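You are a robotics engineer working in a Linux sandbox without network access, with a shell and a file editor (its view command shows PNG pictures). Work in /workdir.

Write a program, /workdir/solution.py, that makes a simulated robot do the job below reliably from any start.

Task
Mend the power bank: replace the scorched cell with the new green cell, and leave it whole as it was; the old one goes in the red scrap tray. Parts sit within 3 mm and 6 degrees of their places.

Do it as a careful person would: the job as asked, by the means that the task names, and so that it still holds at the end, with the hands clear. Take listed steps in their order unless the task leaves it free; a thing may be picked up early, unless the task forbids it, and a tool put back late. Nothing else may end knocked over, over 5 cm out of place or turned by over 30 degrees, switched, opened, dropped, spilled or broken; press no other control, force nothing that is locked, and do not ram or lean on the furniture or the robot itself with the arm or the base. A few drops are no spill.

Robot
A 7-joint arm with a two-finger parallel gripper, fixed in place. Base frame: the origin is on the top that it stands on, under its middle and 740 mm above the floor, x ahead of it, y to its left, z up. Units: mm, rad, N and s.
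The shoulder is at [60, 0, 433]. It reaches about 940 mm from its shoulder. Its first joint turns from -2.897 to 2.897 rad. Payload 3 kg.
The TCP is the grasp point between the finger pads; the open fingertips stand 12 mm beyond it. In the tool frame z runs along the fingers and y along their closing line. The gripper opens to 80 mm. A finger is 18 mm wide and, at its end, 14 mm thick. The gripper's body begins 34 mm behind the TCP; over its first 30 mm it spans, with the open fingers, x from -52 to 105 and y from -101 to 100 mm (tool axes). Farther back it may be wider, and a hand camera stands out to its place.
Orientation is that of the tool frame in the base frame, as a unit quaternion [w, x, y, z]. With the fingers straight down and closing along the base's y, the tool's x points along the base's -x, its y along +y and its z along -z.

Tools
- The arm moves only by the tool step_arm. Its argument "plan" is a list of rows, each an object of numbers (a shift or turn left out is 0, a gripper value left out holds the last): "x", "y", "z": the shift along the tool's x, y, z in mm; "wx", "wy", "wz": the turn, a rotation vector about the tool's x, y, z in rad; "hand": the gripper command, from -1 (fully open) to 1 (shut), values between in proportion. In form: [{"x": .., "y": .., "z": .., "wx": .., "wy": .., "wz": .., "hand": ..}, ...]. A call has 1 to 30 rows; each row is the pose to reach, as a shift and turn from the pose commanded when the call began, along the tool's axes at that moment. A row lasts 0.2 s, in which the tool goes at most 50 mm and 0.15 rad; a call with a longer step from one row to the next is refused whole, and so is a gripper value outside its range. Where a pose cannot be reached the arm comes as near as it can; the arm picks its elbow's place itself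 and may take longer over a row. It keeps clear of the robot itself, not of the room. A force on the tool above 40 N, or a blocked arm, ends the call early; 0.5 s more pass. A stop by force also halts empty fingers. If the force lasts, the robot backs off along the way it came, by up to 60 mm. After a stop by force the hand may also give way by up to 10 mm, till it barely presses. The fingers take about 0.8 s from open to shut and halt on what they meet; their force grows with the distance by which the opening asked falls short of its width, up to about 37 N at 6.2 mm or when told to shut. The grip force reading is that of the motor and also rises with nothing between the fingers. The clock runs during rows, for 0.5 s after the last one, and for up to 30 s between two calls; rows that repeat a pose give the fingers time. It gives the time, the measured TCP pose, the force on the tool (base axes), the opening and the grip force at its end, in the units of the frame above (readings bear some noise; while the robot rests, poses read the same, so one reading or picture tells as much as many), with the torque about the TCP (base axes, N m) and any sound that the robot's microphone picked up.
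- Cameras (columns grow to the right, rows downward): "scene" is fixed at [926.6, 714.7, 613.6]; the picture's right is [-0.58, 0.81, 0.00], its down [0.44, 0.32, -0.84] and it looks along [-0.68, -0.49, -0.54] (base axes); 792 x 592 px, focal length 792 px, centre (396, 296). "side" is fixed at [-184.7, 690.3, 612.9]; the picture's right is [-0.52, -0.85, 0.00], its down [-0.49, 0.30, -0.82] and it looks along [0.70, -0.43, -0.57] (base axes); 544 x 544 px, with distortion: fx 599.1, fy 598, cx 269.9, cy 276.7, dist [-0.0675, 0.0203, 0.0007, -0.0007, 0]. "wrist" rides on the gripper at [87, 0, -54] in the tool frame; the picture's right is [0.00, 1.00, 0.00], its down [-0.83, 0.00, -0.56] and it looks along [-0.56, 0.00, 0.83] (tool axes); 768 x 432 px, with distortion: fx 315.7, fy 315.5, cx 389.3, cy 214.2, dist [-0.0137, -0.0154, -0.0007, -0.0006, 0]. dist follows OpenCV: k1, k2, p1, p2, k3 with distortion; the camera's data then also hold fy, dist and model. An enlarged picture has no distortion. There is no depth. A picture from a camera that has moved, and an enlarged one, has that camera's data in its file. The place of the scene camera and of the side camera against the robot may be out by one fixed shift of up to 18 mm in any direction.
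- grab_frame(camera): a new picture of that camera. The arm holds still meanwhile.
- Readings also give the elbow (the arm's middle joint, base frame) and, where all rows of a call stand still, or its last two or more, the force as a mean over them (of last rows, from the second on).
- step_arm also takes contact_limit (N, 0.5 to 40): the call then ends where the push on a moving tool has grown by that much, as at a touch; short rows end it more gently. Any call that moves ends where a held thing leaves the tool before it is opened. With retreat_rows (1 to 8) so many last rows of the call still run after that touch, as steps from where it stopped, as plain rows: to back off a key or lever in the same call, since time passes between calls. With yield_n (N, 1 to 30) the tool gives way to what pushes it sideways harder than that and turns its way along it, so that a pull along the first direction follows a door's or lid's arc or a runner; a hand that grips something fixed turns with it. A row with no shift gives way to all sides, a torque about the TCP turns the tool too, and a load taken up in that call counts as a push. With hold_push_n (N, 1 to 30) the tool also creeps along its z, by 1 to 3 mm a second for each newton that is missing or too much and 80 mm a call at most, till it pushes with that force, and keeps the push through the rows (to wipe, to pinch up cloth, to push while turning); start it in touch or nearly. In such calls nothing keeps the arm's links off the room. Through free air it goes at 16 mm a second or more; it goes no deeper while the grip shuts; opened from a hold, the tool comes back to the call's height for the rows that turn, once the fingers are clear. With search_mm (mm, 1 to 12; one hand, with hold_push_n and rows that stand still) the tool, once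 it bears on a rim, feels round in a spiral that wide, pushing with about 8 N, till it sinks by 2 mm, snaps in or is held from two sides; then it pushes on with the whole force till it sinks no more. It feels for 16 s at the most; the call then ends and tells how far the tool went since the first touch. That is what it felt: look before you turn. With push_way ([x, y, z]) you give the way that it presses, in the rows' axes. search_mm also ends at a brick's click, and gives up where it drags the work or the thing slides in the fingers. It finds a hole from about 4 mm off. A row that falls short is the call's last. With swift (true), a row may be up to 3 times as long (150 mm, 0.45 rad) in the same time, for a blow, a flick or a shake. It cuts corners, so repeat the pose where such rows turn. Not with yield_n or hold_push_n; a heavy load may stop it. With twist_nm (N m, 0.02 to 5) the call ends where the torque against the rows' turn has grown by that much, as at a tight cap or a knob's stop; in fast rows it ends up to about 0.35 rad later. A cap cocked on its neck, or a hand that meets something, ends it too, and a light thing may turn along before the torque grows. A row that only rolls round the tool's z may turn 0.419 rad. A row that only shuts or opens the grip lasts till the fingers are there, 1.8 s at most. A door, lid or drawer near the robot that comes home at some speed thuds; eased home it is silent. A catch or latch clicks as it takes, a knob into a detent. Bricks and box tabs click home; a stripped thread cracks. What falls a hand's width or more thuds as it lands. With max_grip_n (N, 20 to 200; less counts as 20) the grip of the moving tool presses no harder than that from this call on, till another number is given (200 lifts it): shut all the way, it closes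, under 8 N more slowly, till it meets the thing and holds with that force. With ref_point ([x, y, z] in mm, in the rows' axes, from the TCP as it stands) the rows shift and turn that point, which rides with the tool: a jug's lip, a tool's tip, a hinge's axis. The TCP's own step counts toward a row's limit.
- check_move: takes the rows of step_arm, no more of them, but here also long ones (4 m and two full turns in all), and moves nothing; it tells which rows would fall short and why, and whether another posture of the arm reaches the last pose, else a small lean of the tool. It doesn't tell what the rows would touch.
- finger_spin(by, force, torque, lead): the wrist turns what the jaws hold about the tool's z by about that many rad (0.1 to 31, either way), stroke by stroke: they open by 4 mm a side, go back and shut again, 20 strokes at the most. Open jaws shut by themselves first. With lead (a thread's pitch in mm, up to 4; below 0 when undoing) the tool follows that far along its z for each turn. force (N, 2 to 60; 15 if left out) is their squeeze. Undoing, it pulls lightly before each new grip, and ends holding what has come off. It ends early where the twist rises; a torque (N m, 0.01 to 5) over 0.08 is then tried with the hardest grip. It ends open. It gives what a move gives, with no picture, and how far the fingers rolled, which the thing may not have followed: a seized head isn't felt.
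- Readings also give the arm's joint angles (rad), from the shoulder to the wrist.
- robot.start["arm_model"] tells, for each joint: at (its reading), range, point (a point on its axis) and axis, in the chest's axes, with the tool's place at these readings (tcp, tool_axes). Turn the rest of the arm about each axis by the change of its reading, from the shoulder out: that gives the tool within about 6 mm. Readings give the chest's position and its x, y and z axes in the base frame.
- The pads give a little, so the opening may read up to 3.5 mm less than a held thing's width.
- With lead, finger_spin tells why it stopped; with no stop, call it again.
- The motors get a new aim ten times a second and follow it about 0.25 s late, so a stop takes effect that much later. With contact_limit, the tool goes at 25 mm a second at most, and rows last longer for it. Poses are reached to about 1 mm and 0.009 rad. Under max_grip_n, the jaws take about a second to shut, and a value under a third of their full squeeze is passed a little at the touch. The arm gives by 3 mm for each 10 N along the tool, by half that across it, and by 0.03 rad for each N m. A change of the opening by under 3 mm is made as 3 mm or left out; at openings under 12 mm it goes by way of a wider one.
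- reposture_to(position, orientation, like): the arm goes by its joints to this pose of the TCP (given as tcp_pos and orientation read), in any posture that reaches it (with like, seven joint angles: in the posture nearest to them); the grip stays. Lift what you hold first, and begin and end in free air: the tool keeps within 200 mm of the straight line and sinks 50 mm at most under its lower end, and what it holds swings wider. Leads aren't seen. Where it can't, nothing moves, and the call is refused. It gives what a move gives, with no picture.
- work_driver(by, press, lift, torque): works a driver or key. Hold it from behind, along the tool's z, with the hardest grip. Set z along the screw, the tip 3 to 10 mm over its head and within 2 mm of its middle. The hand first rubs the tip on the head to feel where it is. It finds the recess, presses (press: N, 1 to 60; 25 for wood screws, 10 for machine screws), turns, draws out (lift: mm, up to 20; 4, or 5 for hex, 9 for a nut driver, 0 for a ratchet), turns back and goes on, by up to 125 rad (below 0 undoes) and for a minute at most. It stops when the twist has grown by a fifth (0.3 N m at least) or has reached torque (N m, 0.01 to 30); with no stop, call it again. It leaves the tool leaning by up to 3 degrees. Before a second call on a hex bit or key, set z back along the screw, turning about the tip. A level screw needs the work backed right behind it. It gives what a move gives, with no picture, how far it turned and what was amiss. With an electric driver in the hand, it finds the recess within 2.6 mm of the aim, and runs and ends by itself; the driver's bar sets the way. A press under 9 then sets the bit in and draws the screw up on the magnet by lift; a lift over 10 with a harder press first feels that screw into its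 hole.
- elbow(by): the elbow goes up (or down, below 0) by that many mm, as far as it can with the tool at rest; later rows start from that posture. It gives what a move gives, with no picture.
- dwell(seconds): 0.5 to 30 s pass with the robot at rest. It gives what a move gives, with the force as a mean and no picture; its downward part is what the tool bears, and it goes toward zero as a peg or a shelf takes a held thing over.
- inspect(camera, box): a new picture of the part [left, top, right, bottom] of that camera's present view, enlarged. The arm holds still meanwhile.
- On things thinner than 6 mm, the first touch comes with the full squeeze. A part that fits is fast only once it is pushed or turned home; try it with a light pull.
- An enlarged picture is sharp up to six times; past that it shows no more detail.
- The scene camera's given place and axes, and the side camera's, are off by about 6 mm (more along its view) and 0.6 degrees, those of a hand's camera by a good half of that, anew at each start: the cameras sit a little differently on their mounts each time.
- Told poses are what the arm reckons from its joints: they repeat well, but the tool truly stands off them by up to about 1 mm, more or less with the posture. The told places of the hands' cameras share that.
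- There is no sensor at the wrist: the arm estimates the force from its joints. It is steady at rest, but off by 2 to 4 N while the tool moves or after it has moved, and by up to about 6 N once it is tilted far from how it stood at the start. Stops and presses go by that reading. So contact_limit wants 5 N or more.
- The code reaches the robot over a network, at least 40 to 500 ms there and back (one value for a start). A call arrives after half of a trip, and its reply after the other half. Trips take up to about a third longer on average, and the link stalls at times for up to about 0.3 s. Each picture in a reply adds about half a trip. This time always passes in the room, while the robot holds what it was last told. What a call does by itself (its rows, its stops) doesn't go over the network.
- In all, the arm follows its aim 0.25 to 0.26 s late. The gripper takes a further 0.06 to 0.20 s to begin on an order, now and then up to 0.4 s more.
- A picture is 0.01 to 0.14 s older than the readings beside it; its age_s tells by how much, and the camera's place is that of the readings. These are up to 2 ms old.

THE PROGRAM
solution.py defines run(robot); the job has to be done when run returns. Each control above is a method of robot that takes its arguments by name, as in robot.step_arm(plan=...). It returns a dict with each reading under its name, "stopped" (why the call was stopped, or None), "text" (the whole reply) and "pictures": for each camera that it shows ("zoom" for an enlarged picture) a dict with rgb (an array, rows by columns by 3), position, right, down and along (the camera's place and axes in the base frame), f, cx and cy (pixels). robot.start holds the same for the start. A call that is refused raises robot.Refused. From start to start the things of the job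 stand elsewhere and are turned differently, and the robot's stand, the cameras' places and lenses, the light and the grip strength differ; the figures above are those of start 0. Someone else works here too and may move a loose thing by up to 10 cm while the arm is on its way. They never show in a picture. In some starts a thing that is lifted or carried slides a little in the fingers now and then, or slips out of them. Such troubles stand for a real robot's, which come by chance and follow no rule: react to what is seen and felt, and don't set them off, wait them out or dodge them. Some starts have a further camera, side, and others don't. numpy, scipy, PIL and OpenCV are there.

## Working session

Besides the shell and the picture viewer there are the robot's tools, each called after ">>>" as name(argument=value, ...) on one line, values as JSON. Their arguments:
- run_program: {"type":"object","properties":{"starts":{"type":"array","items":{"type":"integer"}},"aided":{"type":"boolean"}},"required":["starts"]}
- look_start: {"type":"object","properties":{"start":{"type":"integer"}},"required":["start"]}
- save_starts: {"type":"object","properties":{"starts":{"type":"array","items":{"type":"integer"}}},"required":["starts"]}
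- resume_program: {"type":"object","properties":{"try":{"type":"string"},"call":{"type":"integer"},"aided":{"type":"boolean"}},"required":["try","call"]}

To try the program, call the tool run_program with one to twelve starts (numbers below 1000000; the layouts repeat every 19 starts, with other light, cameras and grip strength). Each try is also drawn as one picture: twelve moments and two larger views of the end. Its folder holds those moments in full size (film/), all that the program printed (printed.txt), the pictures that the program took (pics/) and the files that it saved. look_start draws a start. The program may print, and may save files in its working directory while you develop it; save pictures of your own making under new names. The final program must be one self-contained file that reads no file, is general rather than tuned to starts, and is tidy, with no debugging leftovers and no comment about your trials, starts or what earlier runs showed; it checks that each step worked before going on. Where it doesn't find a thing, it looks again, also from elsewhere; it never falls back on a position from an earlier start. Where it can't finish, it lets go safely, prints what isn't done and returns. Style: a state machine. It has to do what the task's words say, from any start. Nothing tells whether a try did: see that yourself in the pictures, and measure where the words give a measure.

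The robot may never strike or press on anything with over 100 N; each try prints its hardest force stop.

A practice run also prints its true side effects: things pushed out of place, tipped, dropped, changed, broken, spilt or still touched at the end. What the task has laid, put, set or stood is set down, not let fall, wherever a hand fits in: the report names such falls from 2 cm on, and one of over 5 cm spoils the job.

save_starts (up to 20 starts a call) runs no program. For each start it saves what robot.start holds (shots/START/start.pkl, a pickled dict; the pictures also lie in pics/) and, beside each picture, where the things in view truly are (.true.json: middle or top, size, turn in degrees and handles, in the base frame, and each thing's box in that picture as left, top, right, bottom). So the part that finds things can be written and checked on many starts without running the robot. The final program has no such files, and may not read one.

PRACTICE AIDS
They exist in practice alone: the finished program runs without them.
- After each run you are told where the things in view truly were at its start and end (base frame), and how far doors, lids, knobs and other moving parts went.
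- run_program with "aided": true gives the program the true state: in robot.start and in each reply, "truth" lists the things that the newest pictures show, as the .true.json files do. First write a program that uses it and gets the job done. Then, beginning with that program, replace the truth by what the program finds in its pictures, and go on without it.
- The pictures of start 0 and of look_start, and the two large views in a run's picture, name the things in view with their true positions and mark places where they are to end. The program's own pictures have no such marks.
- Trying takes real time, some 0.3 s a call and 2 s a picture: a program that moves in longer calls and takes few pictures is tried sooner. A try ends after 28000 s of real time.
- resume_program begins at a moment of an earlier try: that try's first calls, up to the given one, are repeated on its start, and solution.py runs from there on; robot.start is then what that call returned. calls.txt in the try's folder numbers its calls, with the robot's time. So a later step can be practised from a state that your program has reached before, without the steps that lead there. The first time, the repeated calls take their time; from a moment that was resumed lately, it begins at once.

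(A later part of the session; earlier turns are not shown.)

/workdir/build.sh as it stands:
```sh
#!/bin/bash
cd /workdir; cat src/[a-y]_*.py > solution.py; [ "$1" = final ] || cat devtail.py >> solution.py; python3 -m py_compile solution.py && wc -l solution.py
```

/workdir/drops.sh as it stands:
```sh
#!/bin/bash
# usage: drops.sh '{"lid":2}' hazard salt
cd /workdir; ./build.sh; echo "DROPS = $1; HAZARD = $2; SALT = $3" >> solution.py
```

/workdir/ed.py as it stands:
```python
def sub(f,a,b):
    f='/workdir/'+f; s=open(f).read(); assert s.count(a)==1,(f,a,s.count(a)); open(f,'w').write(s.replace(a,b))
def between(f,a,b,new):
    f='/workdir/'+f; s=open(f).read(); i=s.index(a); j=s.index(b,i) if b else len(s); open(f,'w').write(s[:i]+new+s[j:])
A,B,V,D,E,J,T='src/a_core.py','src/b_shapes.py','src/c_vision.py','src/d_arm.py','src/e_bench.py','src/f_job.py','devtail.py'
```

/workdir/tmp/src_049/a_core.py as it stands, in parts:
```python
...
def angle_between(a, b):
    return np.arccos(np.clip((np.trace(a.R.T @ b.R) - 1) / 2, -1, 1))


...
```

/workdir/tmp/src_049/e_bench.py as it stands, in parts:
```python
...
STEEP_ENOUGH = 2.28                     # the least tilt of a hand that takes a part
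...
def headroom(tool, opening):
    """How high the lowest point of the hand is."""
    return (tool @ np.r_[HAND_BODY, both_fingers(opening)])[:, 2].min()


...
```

>>> run_program(starts=[3033,3052,3071,3090,3109,3128,3147,3166])

```text
start 3033: the program ran to its end; ended at 412 s after 354 calls; force stops 0; side effects: none; picture: runs/051_start3033/film.png
truly, at the start (base frame, mm): green cell middle [187.0, 266.0, 15.0], turned -28.0 degrees; power bank lid middle [425.0, 280.0, 49.0], turned -180.0 degrees; red scrap tray top [240.0, 365.0, 10.0], turned -180.0 degrees; scrap tray middle [240.0, 365.0, 19.0], turned -180.0 degrees; clamped power bank middle [425.0, 280.0, 29.0], turned -180.0 degrees; blue job board middle [425.0, 265.0, 9.0], turned -180.0 degrees
truly, at the end (base frame, mm): green cell middle [441.0, 295.0, 45.0], turned -180.0 degrees; power bank lid middle [425.0, 280.0, 49.0], turned 180.0 degrees; scorched cell middle [239.0, 363.0, 19.0], turned -180.0 degrees; red scrap tray top [240.0, 365.0, 10.0], turned 180.0 degrees; clamped power bank middle [425.0, 280.0, 29.0], turned -180.0 degrees; blue job board middle [425.0, 265.0, 9.0], turned 180.0 degrees; scrap tray middle [240.0, 365.0, 19.0], turned 180.0 degrees; power bank leaflet middle [505.0, -23.0, 133.0], turned 175.0 degrees
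While taking off the lid: the lid has left the fingers.
While putting in the new cell: the new cell has to be gripped anew.
The power bank is mended and the scorched cell is in the scrap tray.

start 3052: the program ran to its end; ended at 296 s after 336 calls; force stops 0; side effects: none; picture: runs/051_start3052/film.png
truly, at the start (base frame, mm): green cell middle [187.0, 266.0, 15.0], turned -28.0 degrees; power bank lid middle [425.0, 280.0, 49.0], turned -180.0 degrees; red scrap tray top [240.0, 365.0, 10.0], turned -180.0 degrees; scrap tray middle [240.0, 365.0, 19.0], turned -180.0 degrees; clamped power bank middle [425.0, 280.0, 29.0], turned -180.0 degrees; blue job board middle [425.0, 265.0, 9.0], turned -180.0 degrees
truly, at the end (base frame, mm): green cell middle [440.0, 295.0, 45.0], turned -180.0 degrees; power bank lid middle [425.0, 280.0, 49.0], turned 180.0 degrees; scorched cell middle [239.0, 365.0, 19.0], turned -180.0 degrees; red scrap tray top [240.0, 365.0, 10.0], turned -180.0 degrees; clamped power bank middle [425.0, 280.0, 29.0], turned -180.0 degrees; blue job board middle [425.0, 265.0, 9.0], turned -180.0 degrees; scrap tray middle [240.0, 365.0, 19.0], turned -180.0 degrees; power bank leaflet middle [505.0, -23.0, 133.0], turned 175.0 degrees
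While putting in the new cell: the new cell has to be gripped anew.
The power bank is mended and the scorched cell is in the scrap tray.

start 3071: the program ran to its end; ended at 376 s after 455 calls; force stops 0; side effects: none; picture: runs/051_start3071/film.png
truly, at the start (base frame, mm): green cell middle [187.0, 266.0, 15.0], turned -28.0 degrees; power bank lid middle [425.0, 280.0, 49.0], turned -180.0 degrees; red scrap tray top [240.0, 365.0, 10.0], turned -180.0 degrees; scrap tray middle [240.0, 365.0, 19.0], turned -180.0 degrees; clamped power bank middle [425.0, 280.0, 29.0], turned -180.0 degrees; blue job board middle [425.0, 265.0, 9.0], turned -180.0 degrees
truly, at the end (base frame, mm): green cell middle [442.0, 295.0, 45.0], turned -180.0 degrees; power bank lid middle [425.0, 280.0, 49.0], turned -180.0 degrees; scorched cell middle [241.0, 364.0, 19.0], turned -180.0 degrees; red scrap tray top [240.0, 365.0, 10.0], turned 180.0 degrees; clamped power bank middle [425.0, 280.0, 29.0], turned -180.0 degrees; blue job board middle [425.0, 265.0, 9.0], turned -180.0 degrees; scrap tray middle [240.0, 365.0, 19.0], turned 180.0 degrees; power bank leaflet middle [505.0, -23.0, 133.0], turned 175.0 degrees
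While taking off the lid: the lid has left the fingers.
While taking off the lid: the lid has left the fingers.
While putting in the new cell: a pose is out of reach.
While putting in the new cell: the new cell has to be gripped anew.
The power bank is mended and the scorched cell is in the scrap tray.

start 3090: the program ran to its end; ended at 264 s after 341 calls; force stops 0; side effects: none; picture: runs/051_start3090/film.png
truly, at the start (base frame, mm): green cell middle [187.0, 266.0, 15.0], turned -28.0 degrees; power bank lid middle [425.0, 280.0, 49.0], turned -180.0 degrees; red scrap tray top [240.0, 365.0, 10.0], turned -180.0 degrees; scrap tray middle [240.0, 365.0, 19.0], turned -180.0 degrees; clamped power bank middle [425.0, 280.0, 29.0], turned -180.0 degrees; blue job board middle [425.0, 265.0, 9.0], turned -180.0 degrees
truly, at the end (base frame, mm): green cell middle [441.0, 295.0, 45.0], turned 180.0 degrees; power bank lid middle [425.0, 280.0, 49.0], turned 180.0 degrees; scorched cell middle [239.0, 362.0, 19.0], turned 180.0 degrees; red scrap tray top [240.0, 365.0, 10.0], turned -180.0 degrees; clamped power bank middle [425.0, 280.0, 29.0], turned 180.0 degrees; blue job board middle [425.0, 265.0, 9.0], turned 180.0 degrees; scrap tray middle [240.0, 365.0, 19.0], turned -180.0 degrees; power bank leaflet middle [505.0, -23.0, 133.0], turned 175.0 degrees
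While putting in the new cell: the new cell has to be gripped anew.
The power bank is mended and the scorched cell is in the scrap tray.

start 3109: the program ran to its end; ended at 352 s after 338 calls; force stops 0; side effects: none; picture: runs/051_start3109/film.png
truly, at the start (base frame, mm): green cell middle [187.0, 266.0, 15.0], turned -28.0 degrees; power bank lid middle [425.0, 280.0, 49.0], turned -180.0 degrees; red scrap tray top [240.0, 365.0, 10.0], turned -180.0 degrees; scrap tray middle [240.0, 365.0, 19.0], turned -180.0 degrees
truly, at the end (base frame, mm): green cell middle [441.0, 295.0, 45.0], turned 180.0 degrees; power bank lid middle [425.0, 280.0, 49.0], turned 180.0 degrees; scorched cell middle [240.0, 363.0, 19.0], turned 180.0 degrees; red scrap tray top [240.0, 365.0, 10.0], turned 180.0 degrees; clamped power bank middle [425.0, 280.0, 29.0], turned 180.0 degrees; blue job board middle [425.0, 265.0, 9.0], turned 180.0 degrees; scrap tray middle [240.0, 365.0, 19.0], turned 180.0 degrees; power bank leaflet middle [505.0, -23.0, 133.0], turned 175.0 degrees
While putting in the new cell: the new cell has to be gripped anew.
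The power bank is mended and the scorched cell is in the scrap tray.

start 3128: the program ran to its end; ended at 384 s after 405 calls; force stops 0; side effects: none; picture: runs/051_start3128/film.png
truly, at the start (base frame, mm): green cell middle [187.0, 266.0, 15.0], turned -28.0 degrees; power bank lid middle [425.0, 280.0, 49.0], turned -180.0 degrees; red scrap tray top [240.0, 365.0, 10.0], turned -180.0 degrees; scrap tray middle [240.0, 365.0, 19.0], turned -180.0 degrees
truly, at the end (base frame, mm): green cell middle [441.0, 296.0, 45.0], turned -180.0 degrees; power bank lid middle [425.0, 280.0, 49.0], turned -180.0 degrees; scorched cell middle [239.0, 363.0, 19.0], turned -180.0 degrees; red scrap tray top [240.0, 365.0, 10.0], turned 180.0 degrees; clamped power bank middle [425.0, 280.0, 29.0], turned -180.0 degrees; blue job board middle [425.0, 265.0, 9.0], turned 180.0 degrees; scrap tray middle [240.0, 365.0, 19.0], turned 180.0 degrees; power bank leaflet middle [505.0, -23.0, 133.0], turned 175.0 degrees
While putting in the new cell: the new cell has left the fingers.
While putting in the new cell: the new cell has to be gripped anew.
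The power bank is mended and the scorched cell is in the scrap tray.

start 3147: the program ran to its end; ended at 292 s after 338 calls; force stops 0; side effects: none; picture: runs/051_start3147/film.png
truly, at the start (base frame, mm): green cell middle [187.0, 266.0, 15.0], turned -28.0 degrees; power bank lid middle [425.0, 280.0, 49.0], turned -180.0 degrees; red scrap tray top [240.0, 365.0, 10.0], turned -180.0 degrees; power bank leaflet middle [505.0, -23.0, 133.0], turned 175.0 degrees; clamped power bank middle [425.0, 280.0, 29.0], turned -180.0 degrees; blue job board middle [425.0, 265.0, 9.0], turned -180.0 degrees; scrap tray middle [240.0, 365.0, 19.0], turned -180.0 degrees
truly, at the end (base frame, mm): green cell middle [441.0, 295.0, 45.0], turned -180.0 degrees; power bank lid middle [425.0, 280.0, 49.0], turned 180.0 degrees; scorched cell middle [239.0, 363.0, 19.0], turned -180.0 degrees; red scrap tray top [240.0, 365.0, 10.0], turned -180.0 degrees; clamped power bank middle [425.0, 280.0, 29.0], turned -180.0 degrees; blue job board middle [425.0, 265.0, 9.0], turned 180.0 degrees; scrap tray middle [240.0, 365.0, 19.0], turned -180.0 degrees; power bank leaflet middle [505.0, -23.0, 133.0], turned 175.0 degrees
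While putting in the new cell: the new cell has to be gripped anew.
The power bank is mended and the scorched cell is in the scrap tray.

start 3166: the program ran to its end; ended at 300 s after 343 calls; force stops 0; side effects: none; picture: runs/051_start3166/film.png
truly, at the start (base frame, mm): green cell middle [187.0, 266.0, 15.0], turned -28.0 degrees; power bank lid middle [425.0, 280.0, 49.0], turned -180.0 degrees; red scrap tray top [240.0, 365.0, 10.0], turned -180.0 degrees; power bank leaflet middle [505.0, -23.0, 133.0], turned 175.0 degrees; clamped power bank middle [425.0, 280.0, 29.0], turned -180.0 degrees; blue job board middle [425.0, 265.0, 9.0], turned -180.0 degrees
truly, at the end (base frame, mm): green cell middle [441.0, 295.0, 45.0], turned -180.0 degrees; power bank lid middle [425.0, 280.0, 49.0], turned -180.0 degrees; scorched cell middle [240.0, 363.0, 19.0], turned 180.0 degrees; red scrap tray top [240.0, 365.0, 10.0], turned 180.0 degrees; clamped power bank middle [425.0, 280.0, 29.0], turned 180.0 degrees; blue job board middle [425.0, 265.0, 9.0], turned 180.0 degrees; scrap tray middle [240.0, 365.0, 19.0], turned 180.0 degrees; power bank leaflet middle [505.0, -23.0, 133.0], turned 175.0 degrees
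While putting in the new cell: the new cell has to be gripped anew.
The power bank is mended and the scorched cell is in the scrap tray.
```

```bash
cd /workdir; for r in 051_start3071 051_start3033 050_start3021; do echo == $r; awk '{n=substr($1,2)+0} n>=40 && n<=125' runs/$r/log.txt | grep "left the tool\|found lid\|  grip \|READ_BAY\|home" | sed -E 's/F \[.*w ([0-9.]+).*/w \1 SLIP/' | cut -c1-100 | awk '/READ_BAY/{exit} {print}'; done; n=$(grep -m1 "out of reach" runs/051_start3071/log.txt | sed -E 's/^\[([0-9]+)\].*/\1/'); grep "step.*out of reach" runs/051_start3071/log.txt | cut -c1-330
```

```text
== 051_start3071
[44]    step 2  t 52.8 [425.7, 280.8, 85.7] w 2 SLIP
[51]   found lid [0.07, -0.26, 63.0, 0.0, 0.0, 0.02]
[53]   grip [  0.     0.   -10.     0.     3.14   0.  ] [58.6 74.   0. ]
[63]    step 2  t 77.7 [425.8, 280.1, 85.4] w 2 SLIP
[70]   found lid [0.23, -0.38, 63.0, 0.0, 0.0, 0.01]
[72]   grip [  0.     0.   -10.     0.     3.14   0.  ] [58.6 74.   0. ]
[84]   home [ 0.55 -0.43 63.95  0.   -0.    0.  ]
== 051_start3033
[44]    step 2  t 63.2 [425.9, 280.1, 86.3] w 2 SLIP
[51]   found lid [-0.26, -0.0, 63.0, 0.0, 0.0, 0.11]
[53]   grip [  0.     0.   -10.     0.     3.14   0.  ] [58.6 74.   0. ]
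[65]   home [ 0.2  -0.28 63.83 -0.    0.   -0.  ]
== 050_start3021
[46]   home [ 0.56 -0.32 63.46 -0.01 -0.   -0.  ]
[48]    step 10  t 56.1 [602.7, 300.8, 84.0] w 6 SLIP
[55]   found lid [86.7, 7.93, 57.83, -0.52, 29.16, 6.3]
[65]   found lid [86.82, 7.79, 57.9, -0.56, 29.01, 6.3]
[68]   grip [  0.     0.   -10.     0.     3.14   0.  ] [58.6 74.   0. ]
[255]    step 21  t 212.0 [220.8, 252.4, 71.5] F [-0.2, 1.2, -0.6] T [-0.18, -0.11, 0.08] w 25.9 ["out of reach, approached as far as the arm can: row 20 (row 20: the arm would meet the robot's body; short by 1.0 mm and 0.157 rad)"] Q [0.738, 0.546, 0.124, 2.904, -0.157, -0.365, -0.99] E [226.0, 165.1, 660.9] S 0.00
```

```bash
cd /workdir && awk '{n=substr($1,2)+0} (n>=40 && n<=44) || (n>=60 && n<=63)' runs/051_start3071/log.txt | grep "   step" | sed -E 's/T \[[^]]*\]//; s/Q \[.*//' | cut -c1-170; grep -i "fell\|fall\|drop" runs/05[01]*/printed.txt | head
```

```text
[40]    step 1  t 47.8 [426.0, 280.4, 52.5] F [0.1, 0.3, -0.2]  w 58.4  
[41]    step 2  t 48.9 [426.0, 280.4, 52.5] F [-0.1, 0.3, 0.1]  w 58.4  
[43]    step 8  t 51.5 [425.5, 280.7, 64.5] F [-2.3, 0.4, -0.3]  w 58.4 ['heard: pop'] 
[44]    step 2  t 52.8 [425.7, 280.8, 85.7] F [-0.7, 1.5, -1.4]  w 27.3 ['stopped in row 2: the held thing left the tool; the commanded pose is now the measured one'] 
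[60]    step 2  t 73.8 [425.9, 280.2, 52.5] F [-0.8, 1.7, -1.6]  w 58.4  
[62]    step 8  t 76.4 [425.6, 280.1, 64.1] F [1.6, 2.0, -0.2]  w 58.4  
[63]    step 2  t 77.7 [425.8, 280.1, 85.4] F [1.4, 1.8, -0.8]  w 27.3 ['stopped in row 2: the held thing left the tool; the commanded pose is now the measured one'] 
```

```bash
cd /workdir && ./build.sh final && cp solution.py tmp/final_052.py; diff <(cat tmp/src_043/*.py) solution.py | grep '^>' | cut -c3-; awk 'length > 100' solution.py; python3 -m pyflakes solution.py 2>&1 | head; grep -n "open(\|truth\|pickle\|import " solution.py
```

```text
1723 solution.py
LID_DEPTH = 27.1
LID = [Solid(block(114, 59.1, -LID_DEPTH, 0, 3.9, 2.2), "white")]
LID_UNDERSIDE = Pose([0, 0, -LID_DEPTH]) @ turn(y=np.pi)
def has_lid_face(picture, pose):
    """Whether the lid shows a plain top, or a bright rim round its hollow, as it should."""
    facing = pose.R[:, 2] @ unit(picture.camera.p - pose.p)
    z = 0 if facing > 0 else -LID_DEPTH
    lines = [[[x, side * y, z] for y in np.arange(21.5, 31, 0.5)]
             for x in range(-45, 46, 5) for side in (1, -1)]
    grey = picture.sample(picture.raw, picture.project(pose @ lines)).sum(2) + 1
    hollow = np.median(grey[:, :9].min(1) / grey[:, 9:].max(1)) < 0.87
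    return abs(facing) < 0.5 or hollow == (facing < 0)


    """From above; from aslant by an end, to right it in two quarter turns; or to shift it."""
    width = 58.6
        yield from either_way(Pose([x, 0, z]), width, opening, cost)
        yield from either_way(LID_UNDERSIDE @ Pose([x, 0, z]), width, opening, cost + 20)
    for side, (pitch, z) in product((1, -1), [(np.pi / 4, -7), (3 * np.pi / 4, -20)]):
        yield from either_way(Pose([side * 35, 0, z]) @ turn(y=side * pitch), width, 72, 6 * pitch)
STEEP_ENOUGH = 2.28                     # the least tilt of a hand that takes a part
                if headroom(posture @ tool, part.width + 14) > 1 and (posture @ tool).tilt > 2:
        grip = min((grip for grip in part.grips if (lying @ grip.pose).tilt > STEEP_ENOUGH
                    and headroom(lying @ grip.pose, grip.opening) > 1),
                awkward = sum(strain(place @ tool) for tool in tools)
                far = span(place.p, self.bank.p) + 0.3 * span(place.p, self.arm.aim.p)
                astray = max(low - spot[1], spot[1] - high, 0)
                demerit = far + 2 * astray + 40 * abs(yaw) - 7 * gap + 1000 * np.cbrt(awkward)
                if awkward < 3:
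                    options.append((cost + demerit, (place @ posture, place @ tools[1])))
            if part is self.lid:        # the bare strip along the table's edge looks like it
                allowed &= local[..., 1] < BOARD.high[1]
                guesses = [spot @ posture @ Pose(-part.middle) for posture in part.postures]
                fits += self.fits_near(pictures, part, guesses)
    def fits_near(self, pictures, part, guesses):
        """The plausible fits of a part that may have fallen, from each of the guesses."""
        fits, freedom = [], self.freedom(part, FALLEN)
        for guess in guesses:
            fit = fit_shape(pictures, part.shape, guess, freedom, 8)
            if part is self.lid and not has_lid_face(pictures[0], fit.pose):
                fit = fit_shape(pictures, part.shape, fit.pose @ LID_UNDERSIDE, freedom, 4)
            fits.append(fit)
        return [fit for fit in fits if self.may_be(part, fit.pose, pictures)]

                and (part is not self.lid or has_lid_face(pictures[0], pose))
            if part is self.lid:        # so deep that a search from above mistakes its level
                drops = np.arange(0, max((guess @ part.points)[:, 2].min(), 1), 10)
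                fits += self.fits_near(views, part, [guess + UP * -drop for drop in drops])
            fit = max(fits, key=lambda fit: fit.support, default=None)
            if fit is None or fit.support < 0.45:
            if grasp.tilt < STEEP_ENOUGH:
        if fit.support < 0.4:
python3.13: No module named pyflakes
6:import re
7:from collections import Counter, namedtuple
8:from contextlib import suppress
9:from itertools import product
11:import cv2
12:import numpy as np
13:from scipy.spatial import ConvexHull
14:from scipy.spatial.transform import Rotation
```

```bash
cd /workdir && cat > tmp/e.py <<'E'
exec(open('ed.py').read())
between(E,'        grip = min((grip for grip in part.grips if (lying','        tools = tool, lying @ grip.pose','''        grips = [grip for grip in part.grips if (lying @ grip.pose).tilt > STEEP_ENOUGH
                 and headroom(lying @ grip.pose, grip.opening) > 1]
        if not grips:
            return []
        grip = min(grips, key=lambda grip: grip.cost - (grip is part.grip)
                   + 0.01 * angle_between(tool, lying @ grip.pose))
''')
E
python3 tmp/e.py; ./drops.sh '{"strap":1}' 0.22 17
```

```text
1830 solution.py
```

>>> run_program(starts=[20,21,22,26,27,33,36], aided=true)

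```text
start 20: the program ran to its end; ended at 326 s after 297 calls; force stops 0; side effects: none; picture: runs/052_start20/film.png
truly, at the start (base frame, mm): green cell middle [293.0, -50.0, 15.0], turned -162.0 degrees; power bank lid middle [499.0, -173.0, 49.0], turned 135.0 degrees; red scrap tray top [428.0, 18.0, 10.0], turned 135.0 degrees; clamped power bank middle [499.0, -173.0, 29.0], turned 135.0 degrees; blue job board middle [488.0, -184.0, 9.0], turned 135.0 degrees; scrap tray middle [428.0, 18.0, 19.0], turned 135.0 degrees; power bank leaflet middle [329.0, -427.0, 133.0], turned 129.0 degrees
truly, at the end (base frame, mm): green cell middle [520.0, -173.0, 45.0], turned 135.0 degrees; power bank lid middle [498.0, -173.0, 49.0], turned 135.0 degrees; scorched cell middle [425.0, 16.0, 19.0], turned 135.0 degrees; red scrap tray top [428.0, 18.0, 10.0], turned 135.0 degrees; clamped power bank middle [498.0, -173.0, 29.0], turned 135.0 degrees; blue job board middle [488.0, -184.0, 9.0], turned 135.0 degrees; scrap tray middle [428.0, 18.0, 19.0], turned 135.0 degrees; power bank leaflet middle [329.0, -427.0, 133.0], turned 129.0 degrees
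While taking off the lid: the lid has left the fingers.
While putting the lid back: the lid catches on the way down.
The power bank is mended and the scorched cell is in the scrap tray.

start 21: the program ran to its end; ended at 287 s after 240 calls; force stops 0; side effects: none; picture: runs/052_start21/film.png
truly, at the start (base frame, mm): green cell middle [214.0, 267.0, 15.0], turned -85.0 degrees; power bank lid middle [425.0, 280.0, 49.0], turned -180.0 degrees; red scrap tray top [240.0, 365.0, 10.0], turned -180.0 degrees; clamped power bank middle [425.0, 280.0, 29.0], turned -180.0 degrees; blue job board middle [425.0, 265.0, 9.0], turned -180.0 degrees; power bank leaflet middle [401.0, -27.0, 133.0], turned 172.0 degrees; scrap tray middle [240.0, 365.0, 19.0], turned -180.0 degrees
truly, at the end (base frame, mm): green cell middle [441.0, 296.0, 45.0], turned -180.0 degrees; power bank lid middle [425.0, 280.0, 49.0], turned -180.0 degrees; scorched cell middle [241.0, 363.0, 19.0], turned 180.0 degrees; red scrap tray top [240.0, 365.0, 10.0], turned 180.0 degrees; clamped power bank middle [425.0, 280.0, 29.0], turned 180.0 degrees; blue job board middle [425.0, 265.0, 9.0], turned 180.0 degrees; scrap tray middle [240.0, 365.0, 19.0], turned 180.0 degrees; power bank leaflet middle [401.0, -27.0, 133.0], turned 172.0 degrees
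While taking off the strap: the strap has left the fingers.
The power bank is mended and the scorched cell is in the scrap tray.

start 22: the program ran to its end; ended at 319 s after 276 calls; force stops 0; side effects: none; picture: runs/052_start22/film.png
truly, at the start (base frame, mm): green cell middle [580.0, 143.0, 15.0], turned 89.0 degrees; power bank lid middle [475.0, 180.0, 49.0], turned -180.0 degrees; red scrap tray top [290.0, 265.0, 10.0], turned -180.0 degrees; scrap tray middle [290.0, 265.0, 19.0], turned -180.0 degrees; clamped power bank middle [475.0, 180.0, 29.0], turned -180.0 degrees; blue job board middle [475.0, 165.0, 9.0], turned -180.0 degrees
truly, at the end (base frame, mm): green cell middle [491.0, 195.0, 45.0], turned 180.0 degrees; power bank lid middle [475.0, 180.0, 49.0], turned -180.0 degrees; scorched cell middle [291.0, 262.0, 19.0], turned 180.0 degrees; red scrap tray top [290.0, 265.0, 10.0], turned 180.0 degrees; clamped power bank middle [475.0, 180.0, 29.0], turned 180.0 degrees; blue job board middle [475.0, 165.0, 9.0], turned 180.0 degrees; scrap tray middle [290.0, 265.0, 19.0], turned 180.0 degrees; power bank leaflet middle [499.0, -126.0, 133.0], turned 174.0 degrees
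While putting in the new cell: the new cell has to be gripped anew.
While putting the strap back: the strap has left the fingers.
The power bank is mended and the scorched cell is in the scrap tray.

start 26: the program ran to its end; ended at 265 s after 249 calls; force stops 0; side effects: none; picture: runs/052_start26/film.png
truly, at the start (base frame, mm): green cell middle [253.0, -23.0, 15.0], turned 83.0 degrees; power bank lid middle [463.0, -138.0, 49.0], turned 135.0 degrees; red scrap tray top [392.0, 53.0, 10.0], turned 135.0 degrees; clamped power bank middle [463.0, -138.0, 29.0], turned 135.0 degrees; blue job board middle [453.0, -148.0, 9.0], turned 135.0 degrees; power bank leaflet middle [199.0, -325.0, 133.0], turned 139.0 degrees; scrap tray middle [392.0, 53.0, 19.0], turned 135.0 degrees
truly, at the end (base frame, mm): green cell middle [486.0, -138.0, 45.0], turned 135.0 degrees; power bank lid middle [463.0, -138.0, 49.0], turned 135.0 degrees; scorched cell middle [393.0, 53.0, 19.0], turned 135.0 degrees; red scrap tray top [392.0, 53.0, 10.0], turned 135.0 degrees; clamped power bank middle [463.0, -138.0, 29.0], turned 135.0 degrees; blue job board middle [453.0, -148.0, 9.0], turned 135.0 degrees; scrap tray middle [392.0, 53.0, 19.0], turned 135.0 degrees; power bank leaflet middle [199.0, -325.0, 133.0], turned 139.0 degrees
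While putting the strap back: the strap has left the fingers.
The power bank is mended and the scorched cell is in the scrap tray.

start 27: the program ran to its end; ended at 292 s after 251 calls; force stops 0; side effects: none; picture: runs/052_start27/film.png
truly, at the start (base frame, mm): green cell middle [248.0, 211.0, 15.0], turned 42.0 degrees; power bank lid middle [475.0, 280.0, 49.0], turned -180.0 degrees; red scrap tray top [290.0, 365.0, 10.0], turned -180.0 degrees; clamped power bank middle [475.0, 280.0, 29.0], turned -180.0 degrees; blue job board middle [475.0, 265.0, 9.0], turned -180.0 degrees; power bank leaflet middle [456.0, -24.0, 133.0], turned -175.0 degrees; scrap tray middle [290.0, 365.0, 19.0], turned -180.0 degrees
truly, at the end (base frame, mm): green cell middle [492.0, 295.0, 45.0], turned -180.0 degrees; power bank lid middle [475.0, 280.0, 49.0], turned 180.0 degrees; scorched cell middle [290.0, 366.0, 19.0], turned -180.0 degrees; red scrap tray top [290.0, 365.0, 10.0], turned 180.0 degrees; clamped power bank middle [475.0, 280.0, 29.0], turned 180.0 degrees; blue job board middle [475.0, 265.0, 9.0], turned 180.0 degrees; scrap tray middle [290.0, 365.0, 19.0], turned 180.0 degrees; power bank leaflet middle [456.0, -24.0, 133.0], turned -175.0 degrees
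While putting the strap back: the strap has left the fingers.
The power bank is mended and the scorched cell is in the scrap tray.

start 33: the program ran to its end; ended at 429 s after 391 calls; force stops 0; side effects: none; picture: runs/052_start33/film.png
truly, at the start (base frame, mm): green cell middle [244.0, 615.0, 15.0], turned 120.0 degrees; power bank lid middle [230.0, 375.0, 49.0], turned 90.0 degrees; red scrap tray top [315.0, 560.0, 10.0], turned 90.0 degrees; clamped power bank middle [230.0, 375.0, 29.0], turned 90.0 degrees
truly, at the end (base frame, mm): green cell middle [214.0, 359.0, 45.0], turned 90.0 degrees; green cell middle [246.0, 358.0, 45.0], turned 90.0 degrees; cell strap middle [230.0, 344.0, 53.0], turned 90.0 degrees; power bank lid middle [254.0, 207.0, 20.0], turned 90.0 degrees; scorched cell middle [312.0, 560.0, 19.0], turned 90.0 degrees; red scrap tray top [315.0, 560.0, 10.0], turned 90.0 degrees; clamped power bank middle [230.0, 375.0, 29.0], turned 90.0 degrees; blue job board middle [215.0, 375.0, 9.0], turned 90.0 degrees; scrap tray middle [315.0, 560.0, 19.0], turned 90.0 degrees; power bank leaflet middle [-64.0, 483.0, 133.0], turned 93.0 degrees
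While taking off the strap: the strap has left the fingers.
While putting the lid back: the lid is not where it was expected.
While putting the lid back: the vise was not where it was expected.
While putting the lid back: the vise was not where it was expected.
While putting the lid back: the vise was not where it was expected.
While putting the lid back: the vise was not where it was expected.
While putting the lid back: the vise was not where it was expected.
While putting the lid back: the vise was not where it was expected.
While putting the lid back: the vise was not where it was expected.
While putting the lid back: the vise was not where it was expected.
While putting the lid back: the vise was not where it was expected.
While putting the lid back: the vise was not where it was expected.
While putting the lid back: the vise was not where it was expected.
While putting the lid back: the vise was not where it was expected.
While putting the lid back: the vise was not where it was expected.
Not done: putting the lid back; checking the result

start 36: the program ran to its end; ended at 265 s after 221 calls; force stops 0; side effects: none; picture: runs/052_start36/film.png
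truly, at the start (base frame, mm): green cell middle [203.0, 274.0, 15.0], turned -27.0 degrees; power bank lid middle [425.0, 280.0, 49.0], turned -180.0 degrees; red scrap tray top [240.0, 365.0, 10.0], turned -180.0 degrees; scrap tray middle [240.0, 365.0, 19.0], turned -180.0 degrees
truly, at the end (base frame, mm): green cell middle [441.0, 295.0, 45.0], turned -180.0 degrees; power bank lid middle [425.0, 280.0, 49.0], turned 180.0 degrees; scorched cell middle [240.0, 361.0, 19.0], turned 180.0 degrees; red scrap tray top [240.0, 365.0, 10.0], turned 180.0 degrees; clamped power bank middle [425.0, 280.0, 29.0], turned 180.0 degrees; blue job board middle [425.0, 265.0, 9.0], turned 180.0 degrees; scrap tray middle [240.0, 365.0, 19.0], turned 180.0 degrees; power bank leaflet middle [421.0, -36.0, 133.0], turned -177.0 degrees
The power bank is mended and the scorched cell is in the scrap tray.
```

```bash
cd /workdir; cat build.sh; cat lg.sh; wc -l src/*.py; ls runs | tail -12; ./lg.sh 052_start33 1 200 170 | head -150
```

```text
#!/bin/bash
cd /workdir; cat src/[a-y]_*.py > solution.py; [ "$1" = final ] || cat devtail.py >> solution.py; python3 -m py_compile solution.py && wc -l solution.py
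#!/bin/bash
# lg.sh run from to : compact log
grep -v "   step\|   check\|  fit \|\]  [a-z_]* *[a-z ]*$" runs/$1/log.txt | awk -v a=$2 -v b=$3 '{n=substr($1,2)+0} n>=a && n<=b' | cut -c1-${4:-140}
  101 src/a_core.py
  103 src/b_shapes.py
  310 src/c_vision.py
  224 src/d_arm.py
  327 src/e_bench.py
  660 src/f_job.py
 1725 total
051_start3090
051_start3109
051_start3128
051_start3147
051_start3166
052_start20
052_start21
052_start22
052_start26
052_start27
052_start33
052_start36
[4]    TRUTH {'green cell': ([244.0, 615.0, 15.0], 120.0, 0), 'power bank lid': ([230.0, 375.0, 49.0], 90.0, 0), 'clamped power bank': ([230.0, 375.0, 29.0], 90.0, 0), 's
[5] CALIBRATE
[26]   cal [ 0.19 -1.02 -8.02 -5.29 -1.99 -1.65] [230.69 374.29  -0.77] -90.09986909506546 [1.01 1.05 1.17]
[26] TAKE_STOCK
[30] REMOVE_LID
[33]   found lid [0.51, 0.17, 63.0, 0.0, 0.0, -0.02]
[35]   grip [  0.     0.   -10.     3.14   0.     0.  ] [58.6 74.   0. ]
[43]   hold [ -0.05   0.23 -10.59] [ -0.03   0.11 179.99]
[46]    TRUTH {'power bank lid': ([230.0, 375.0, 82.0], 90.0, 0), 'scorched cell': ([246.0, 359.0, 45.0], 90.0, 0)}
[46]   hold [  0.15  -0.06 -10.45] [  -0.1     0.07 -179.9 ]
[47]   home [-0.19 -0.15 63.26  0.    0.   -0.  ]
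[50]    TRUTH {'power bank lid': ([253.0, 206.0, 56.0], 90.0, 0)}
[50]   hold [  0.3   -0.   -10.69] [ -0.04   0.27 179.98]
[50]   carry -> True [168.0, 24.0, 33.1, 0.0, 0.0, 0.0]
[57]    TRUTH {'power bank lid': ([254.0, 207.0, 20.0], 90.0, 0)}
[57] READ_BAY
[60]    TRUTH {'cell strap': ([230.0, 344.0, 53.0], 90.0, 0)}
[61] REMOVE_STRAP
[63]   grip [0.   0.   3.6  3.14 0.   0.  ] [47. 60.  0.]
[71]   hold [ 0.99 -0.    2.95] [  -0.35   -0.37 -179.87]
[74]    TRUTH {'cell strap': ([230.0, 344.0, 72.0], 90.0, 0)}
[74]   hold [0.86 0.2  3.29] [ -0.13  -0.46 179.97]
[75]   home [31.79 -0.07 61.12  0.   -0.01 -0.  ]
[77] DROP strap row 13 of 19
[77] SETBACK the strap has left the fingers
[78] REMOVE_STRAP
[81]    TRUTH {'cell strap': ([302.0, 362.0, 14.0], 168.0, 0)}
[85]   found strap [12.72, 72.69, 23.2, -6.29, 2.26, 78.66]
[95]   found strap [13.41, 72.52, 21.7, 0.0, 0.0, 78.13]
[95] SCRAP_OLD_CELL
[98]   found scrap tray [-185.24, 85.29, 6.0, 0.0, 0.0, -0.0]
[100]   grip [-4.    3.48  8.62  2.76  0.    0.  ] [17.  22.5  1.5]
[113]    TRUTH {'scorched cell': ([245.0, 359.0, 67.0], 90.0, 1)}
[113]   hold [ 3.01 -0.22 10.89] [   0.      0.24 -179.94]
[113]   offset [ 0.  -0.   1.4] side 15.55
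[116]    TRUTH {'scorched cell': ([314.0, 560.0, 55.0], 90.0, 23)}
[116]   hold [ 3.63  0.08 10.38] [   0.     -0.03 -179.99]
[116]   carry -> True [-185.24, 85.29, 19.2, 0.0, 0.0, -0.0]
[117]    TRUTH {'scorched cell': ([315.0, 560.0, 54.0], 90.0, 23)}
[123] SCRAP_OLD_CELL
[126]    TRUTH {'scorched cell': ([312.0, 560.0, 19.0], 90.0, 37)}
[126]   found scrap tray [-185.36, 85.5, 6.0, 0.0, 0.0, -0.02]
[126]   tray_is_filled -> True
[126] INSERT_NEW_CELL
[129]   found new cell [-239.95, 14.05, 15.22, 0.0, 0.0, 29.89]
[131]   grip [-4.    0.    7.    3.14  0.    0.  ] [17. 32.  0.]
[141]    TRUTH {'green cell': ([244.0, 615.0, 53.0], 120.0, 1)}
[141]   hold [2.88 0.37 9.76] [   0.      0.19 -179.96]
[144]    TRUTH {'green cell': ([247.0, 358.0, 72.0], 90.0, 23)}
[144]   hold [ 2.76 -0.35 10.11] [  0.     0.26 179.96]
[144]   carry -> True [16.42, 15.87, 44.4, -22.0, 0.0, -0.03]
[150] INSERT_NEW_CELL
[153]    TRUTH {'green cell': ([246.0, 358.0, 45.0], 90.0, 15)}
[153]   found new cell [17.16, 15.75, 44.4, 0.0, 0.0, 0.01]
[156]   cells_match -> True
[156] FIT_STRAP
[159]   found strap [13.6, 72.35, 21.7, 0.0, 0.0, 78.15]
[161]   grip [0.   0.   3.6  3.14 0.   0.  ] [47. 60.  0.]
[171]    TRUTH {'cell strap': ([302.0, 360.0, 52.0], 169.0, 2)}
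[171]   hold [-0.65  0.91  4.85] [   1.31   -1.01 -179.89]
[174]    TRUTH {'cell strap': ([232.0, 342.0, 73.0], 91.0, 0)}
[174]   hold [0.62 0.23 4.52] [   1.4    -0.98 -179.99]
[174]   carry -> True [32.21, 0.25, 61.12, 0.19, -0.37, -0.14]
[182]    TRUTH {'cell strap': ([230.0, 344.0, 53.0], 90.0, 0)}
[185]   found strap [31.4, 0.22, 61.12, 0.0, 0.0, 0.15]
[185] FIT_LID
[188]   found lid [167.69, 24.82, 33.1, 0.0, 0.0, 0.05]
[190]   grip [  0.     0.   -10.     3.14   0.     0.  ] [58.6 74.   0. ]
[191]    TRUTH {'power bank lid': ([203.0, 199.0, 20.0], 91.0, 0)}
[191] SETBACK the lid is not where it was expected
[192] FIT_LID
[199]   found lid [176.09, -26.74, 33.1, 0.0, 0.0, 0.69]
```

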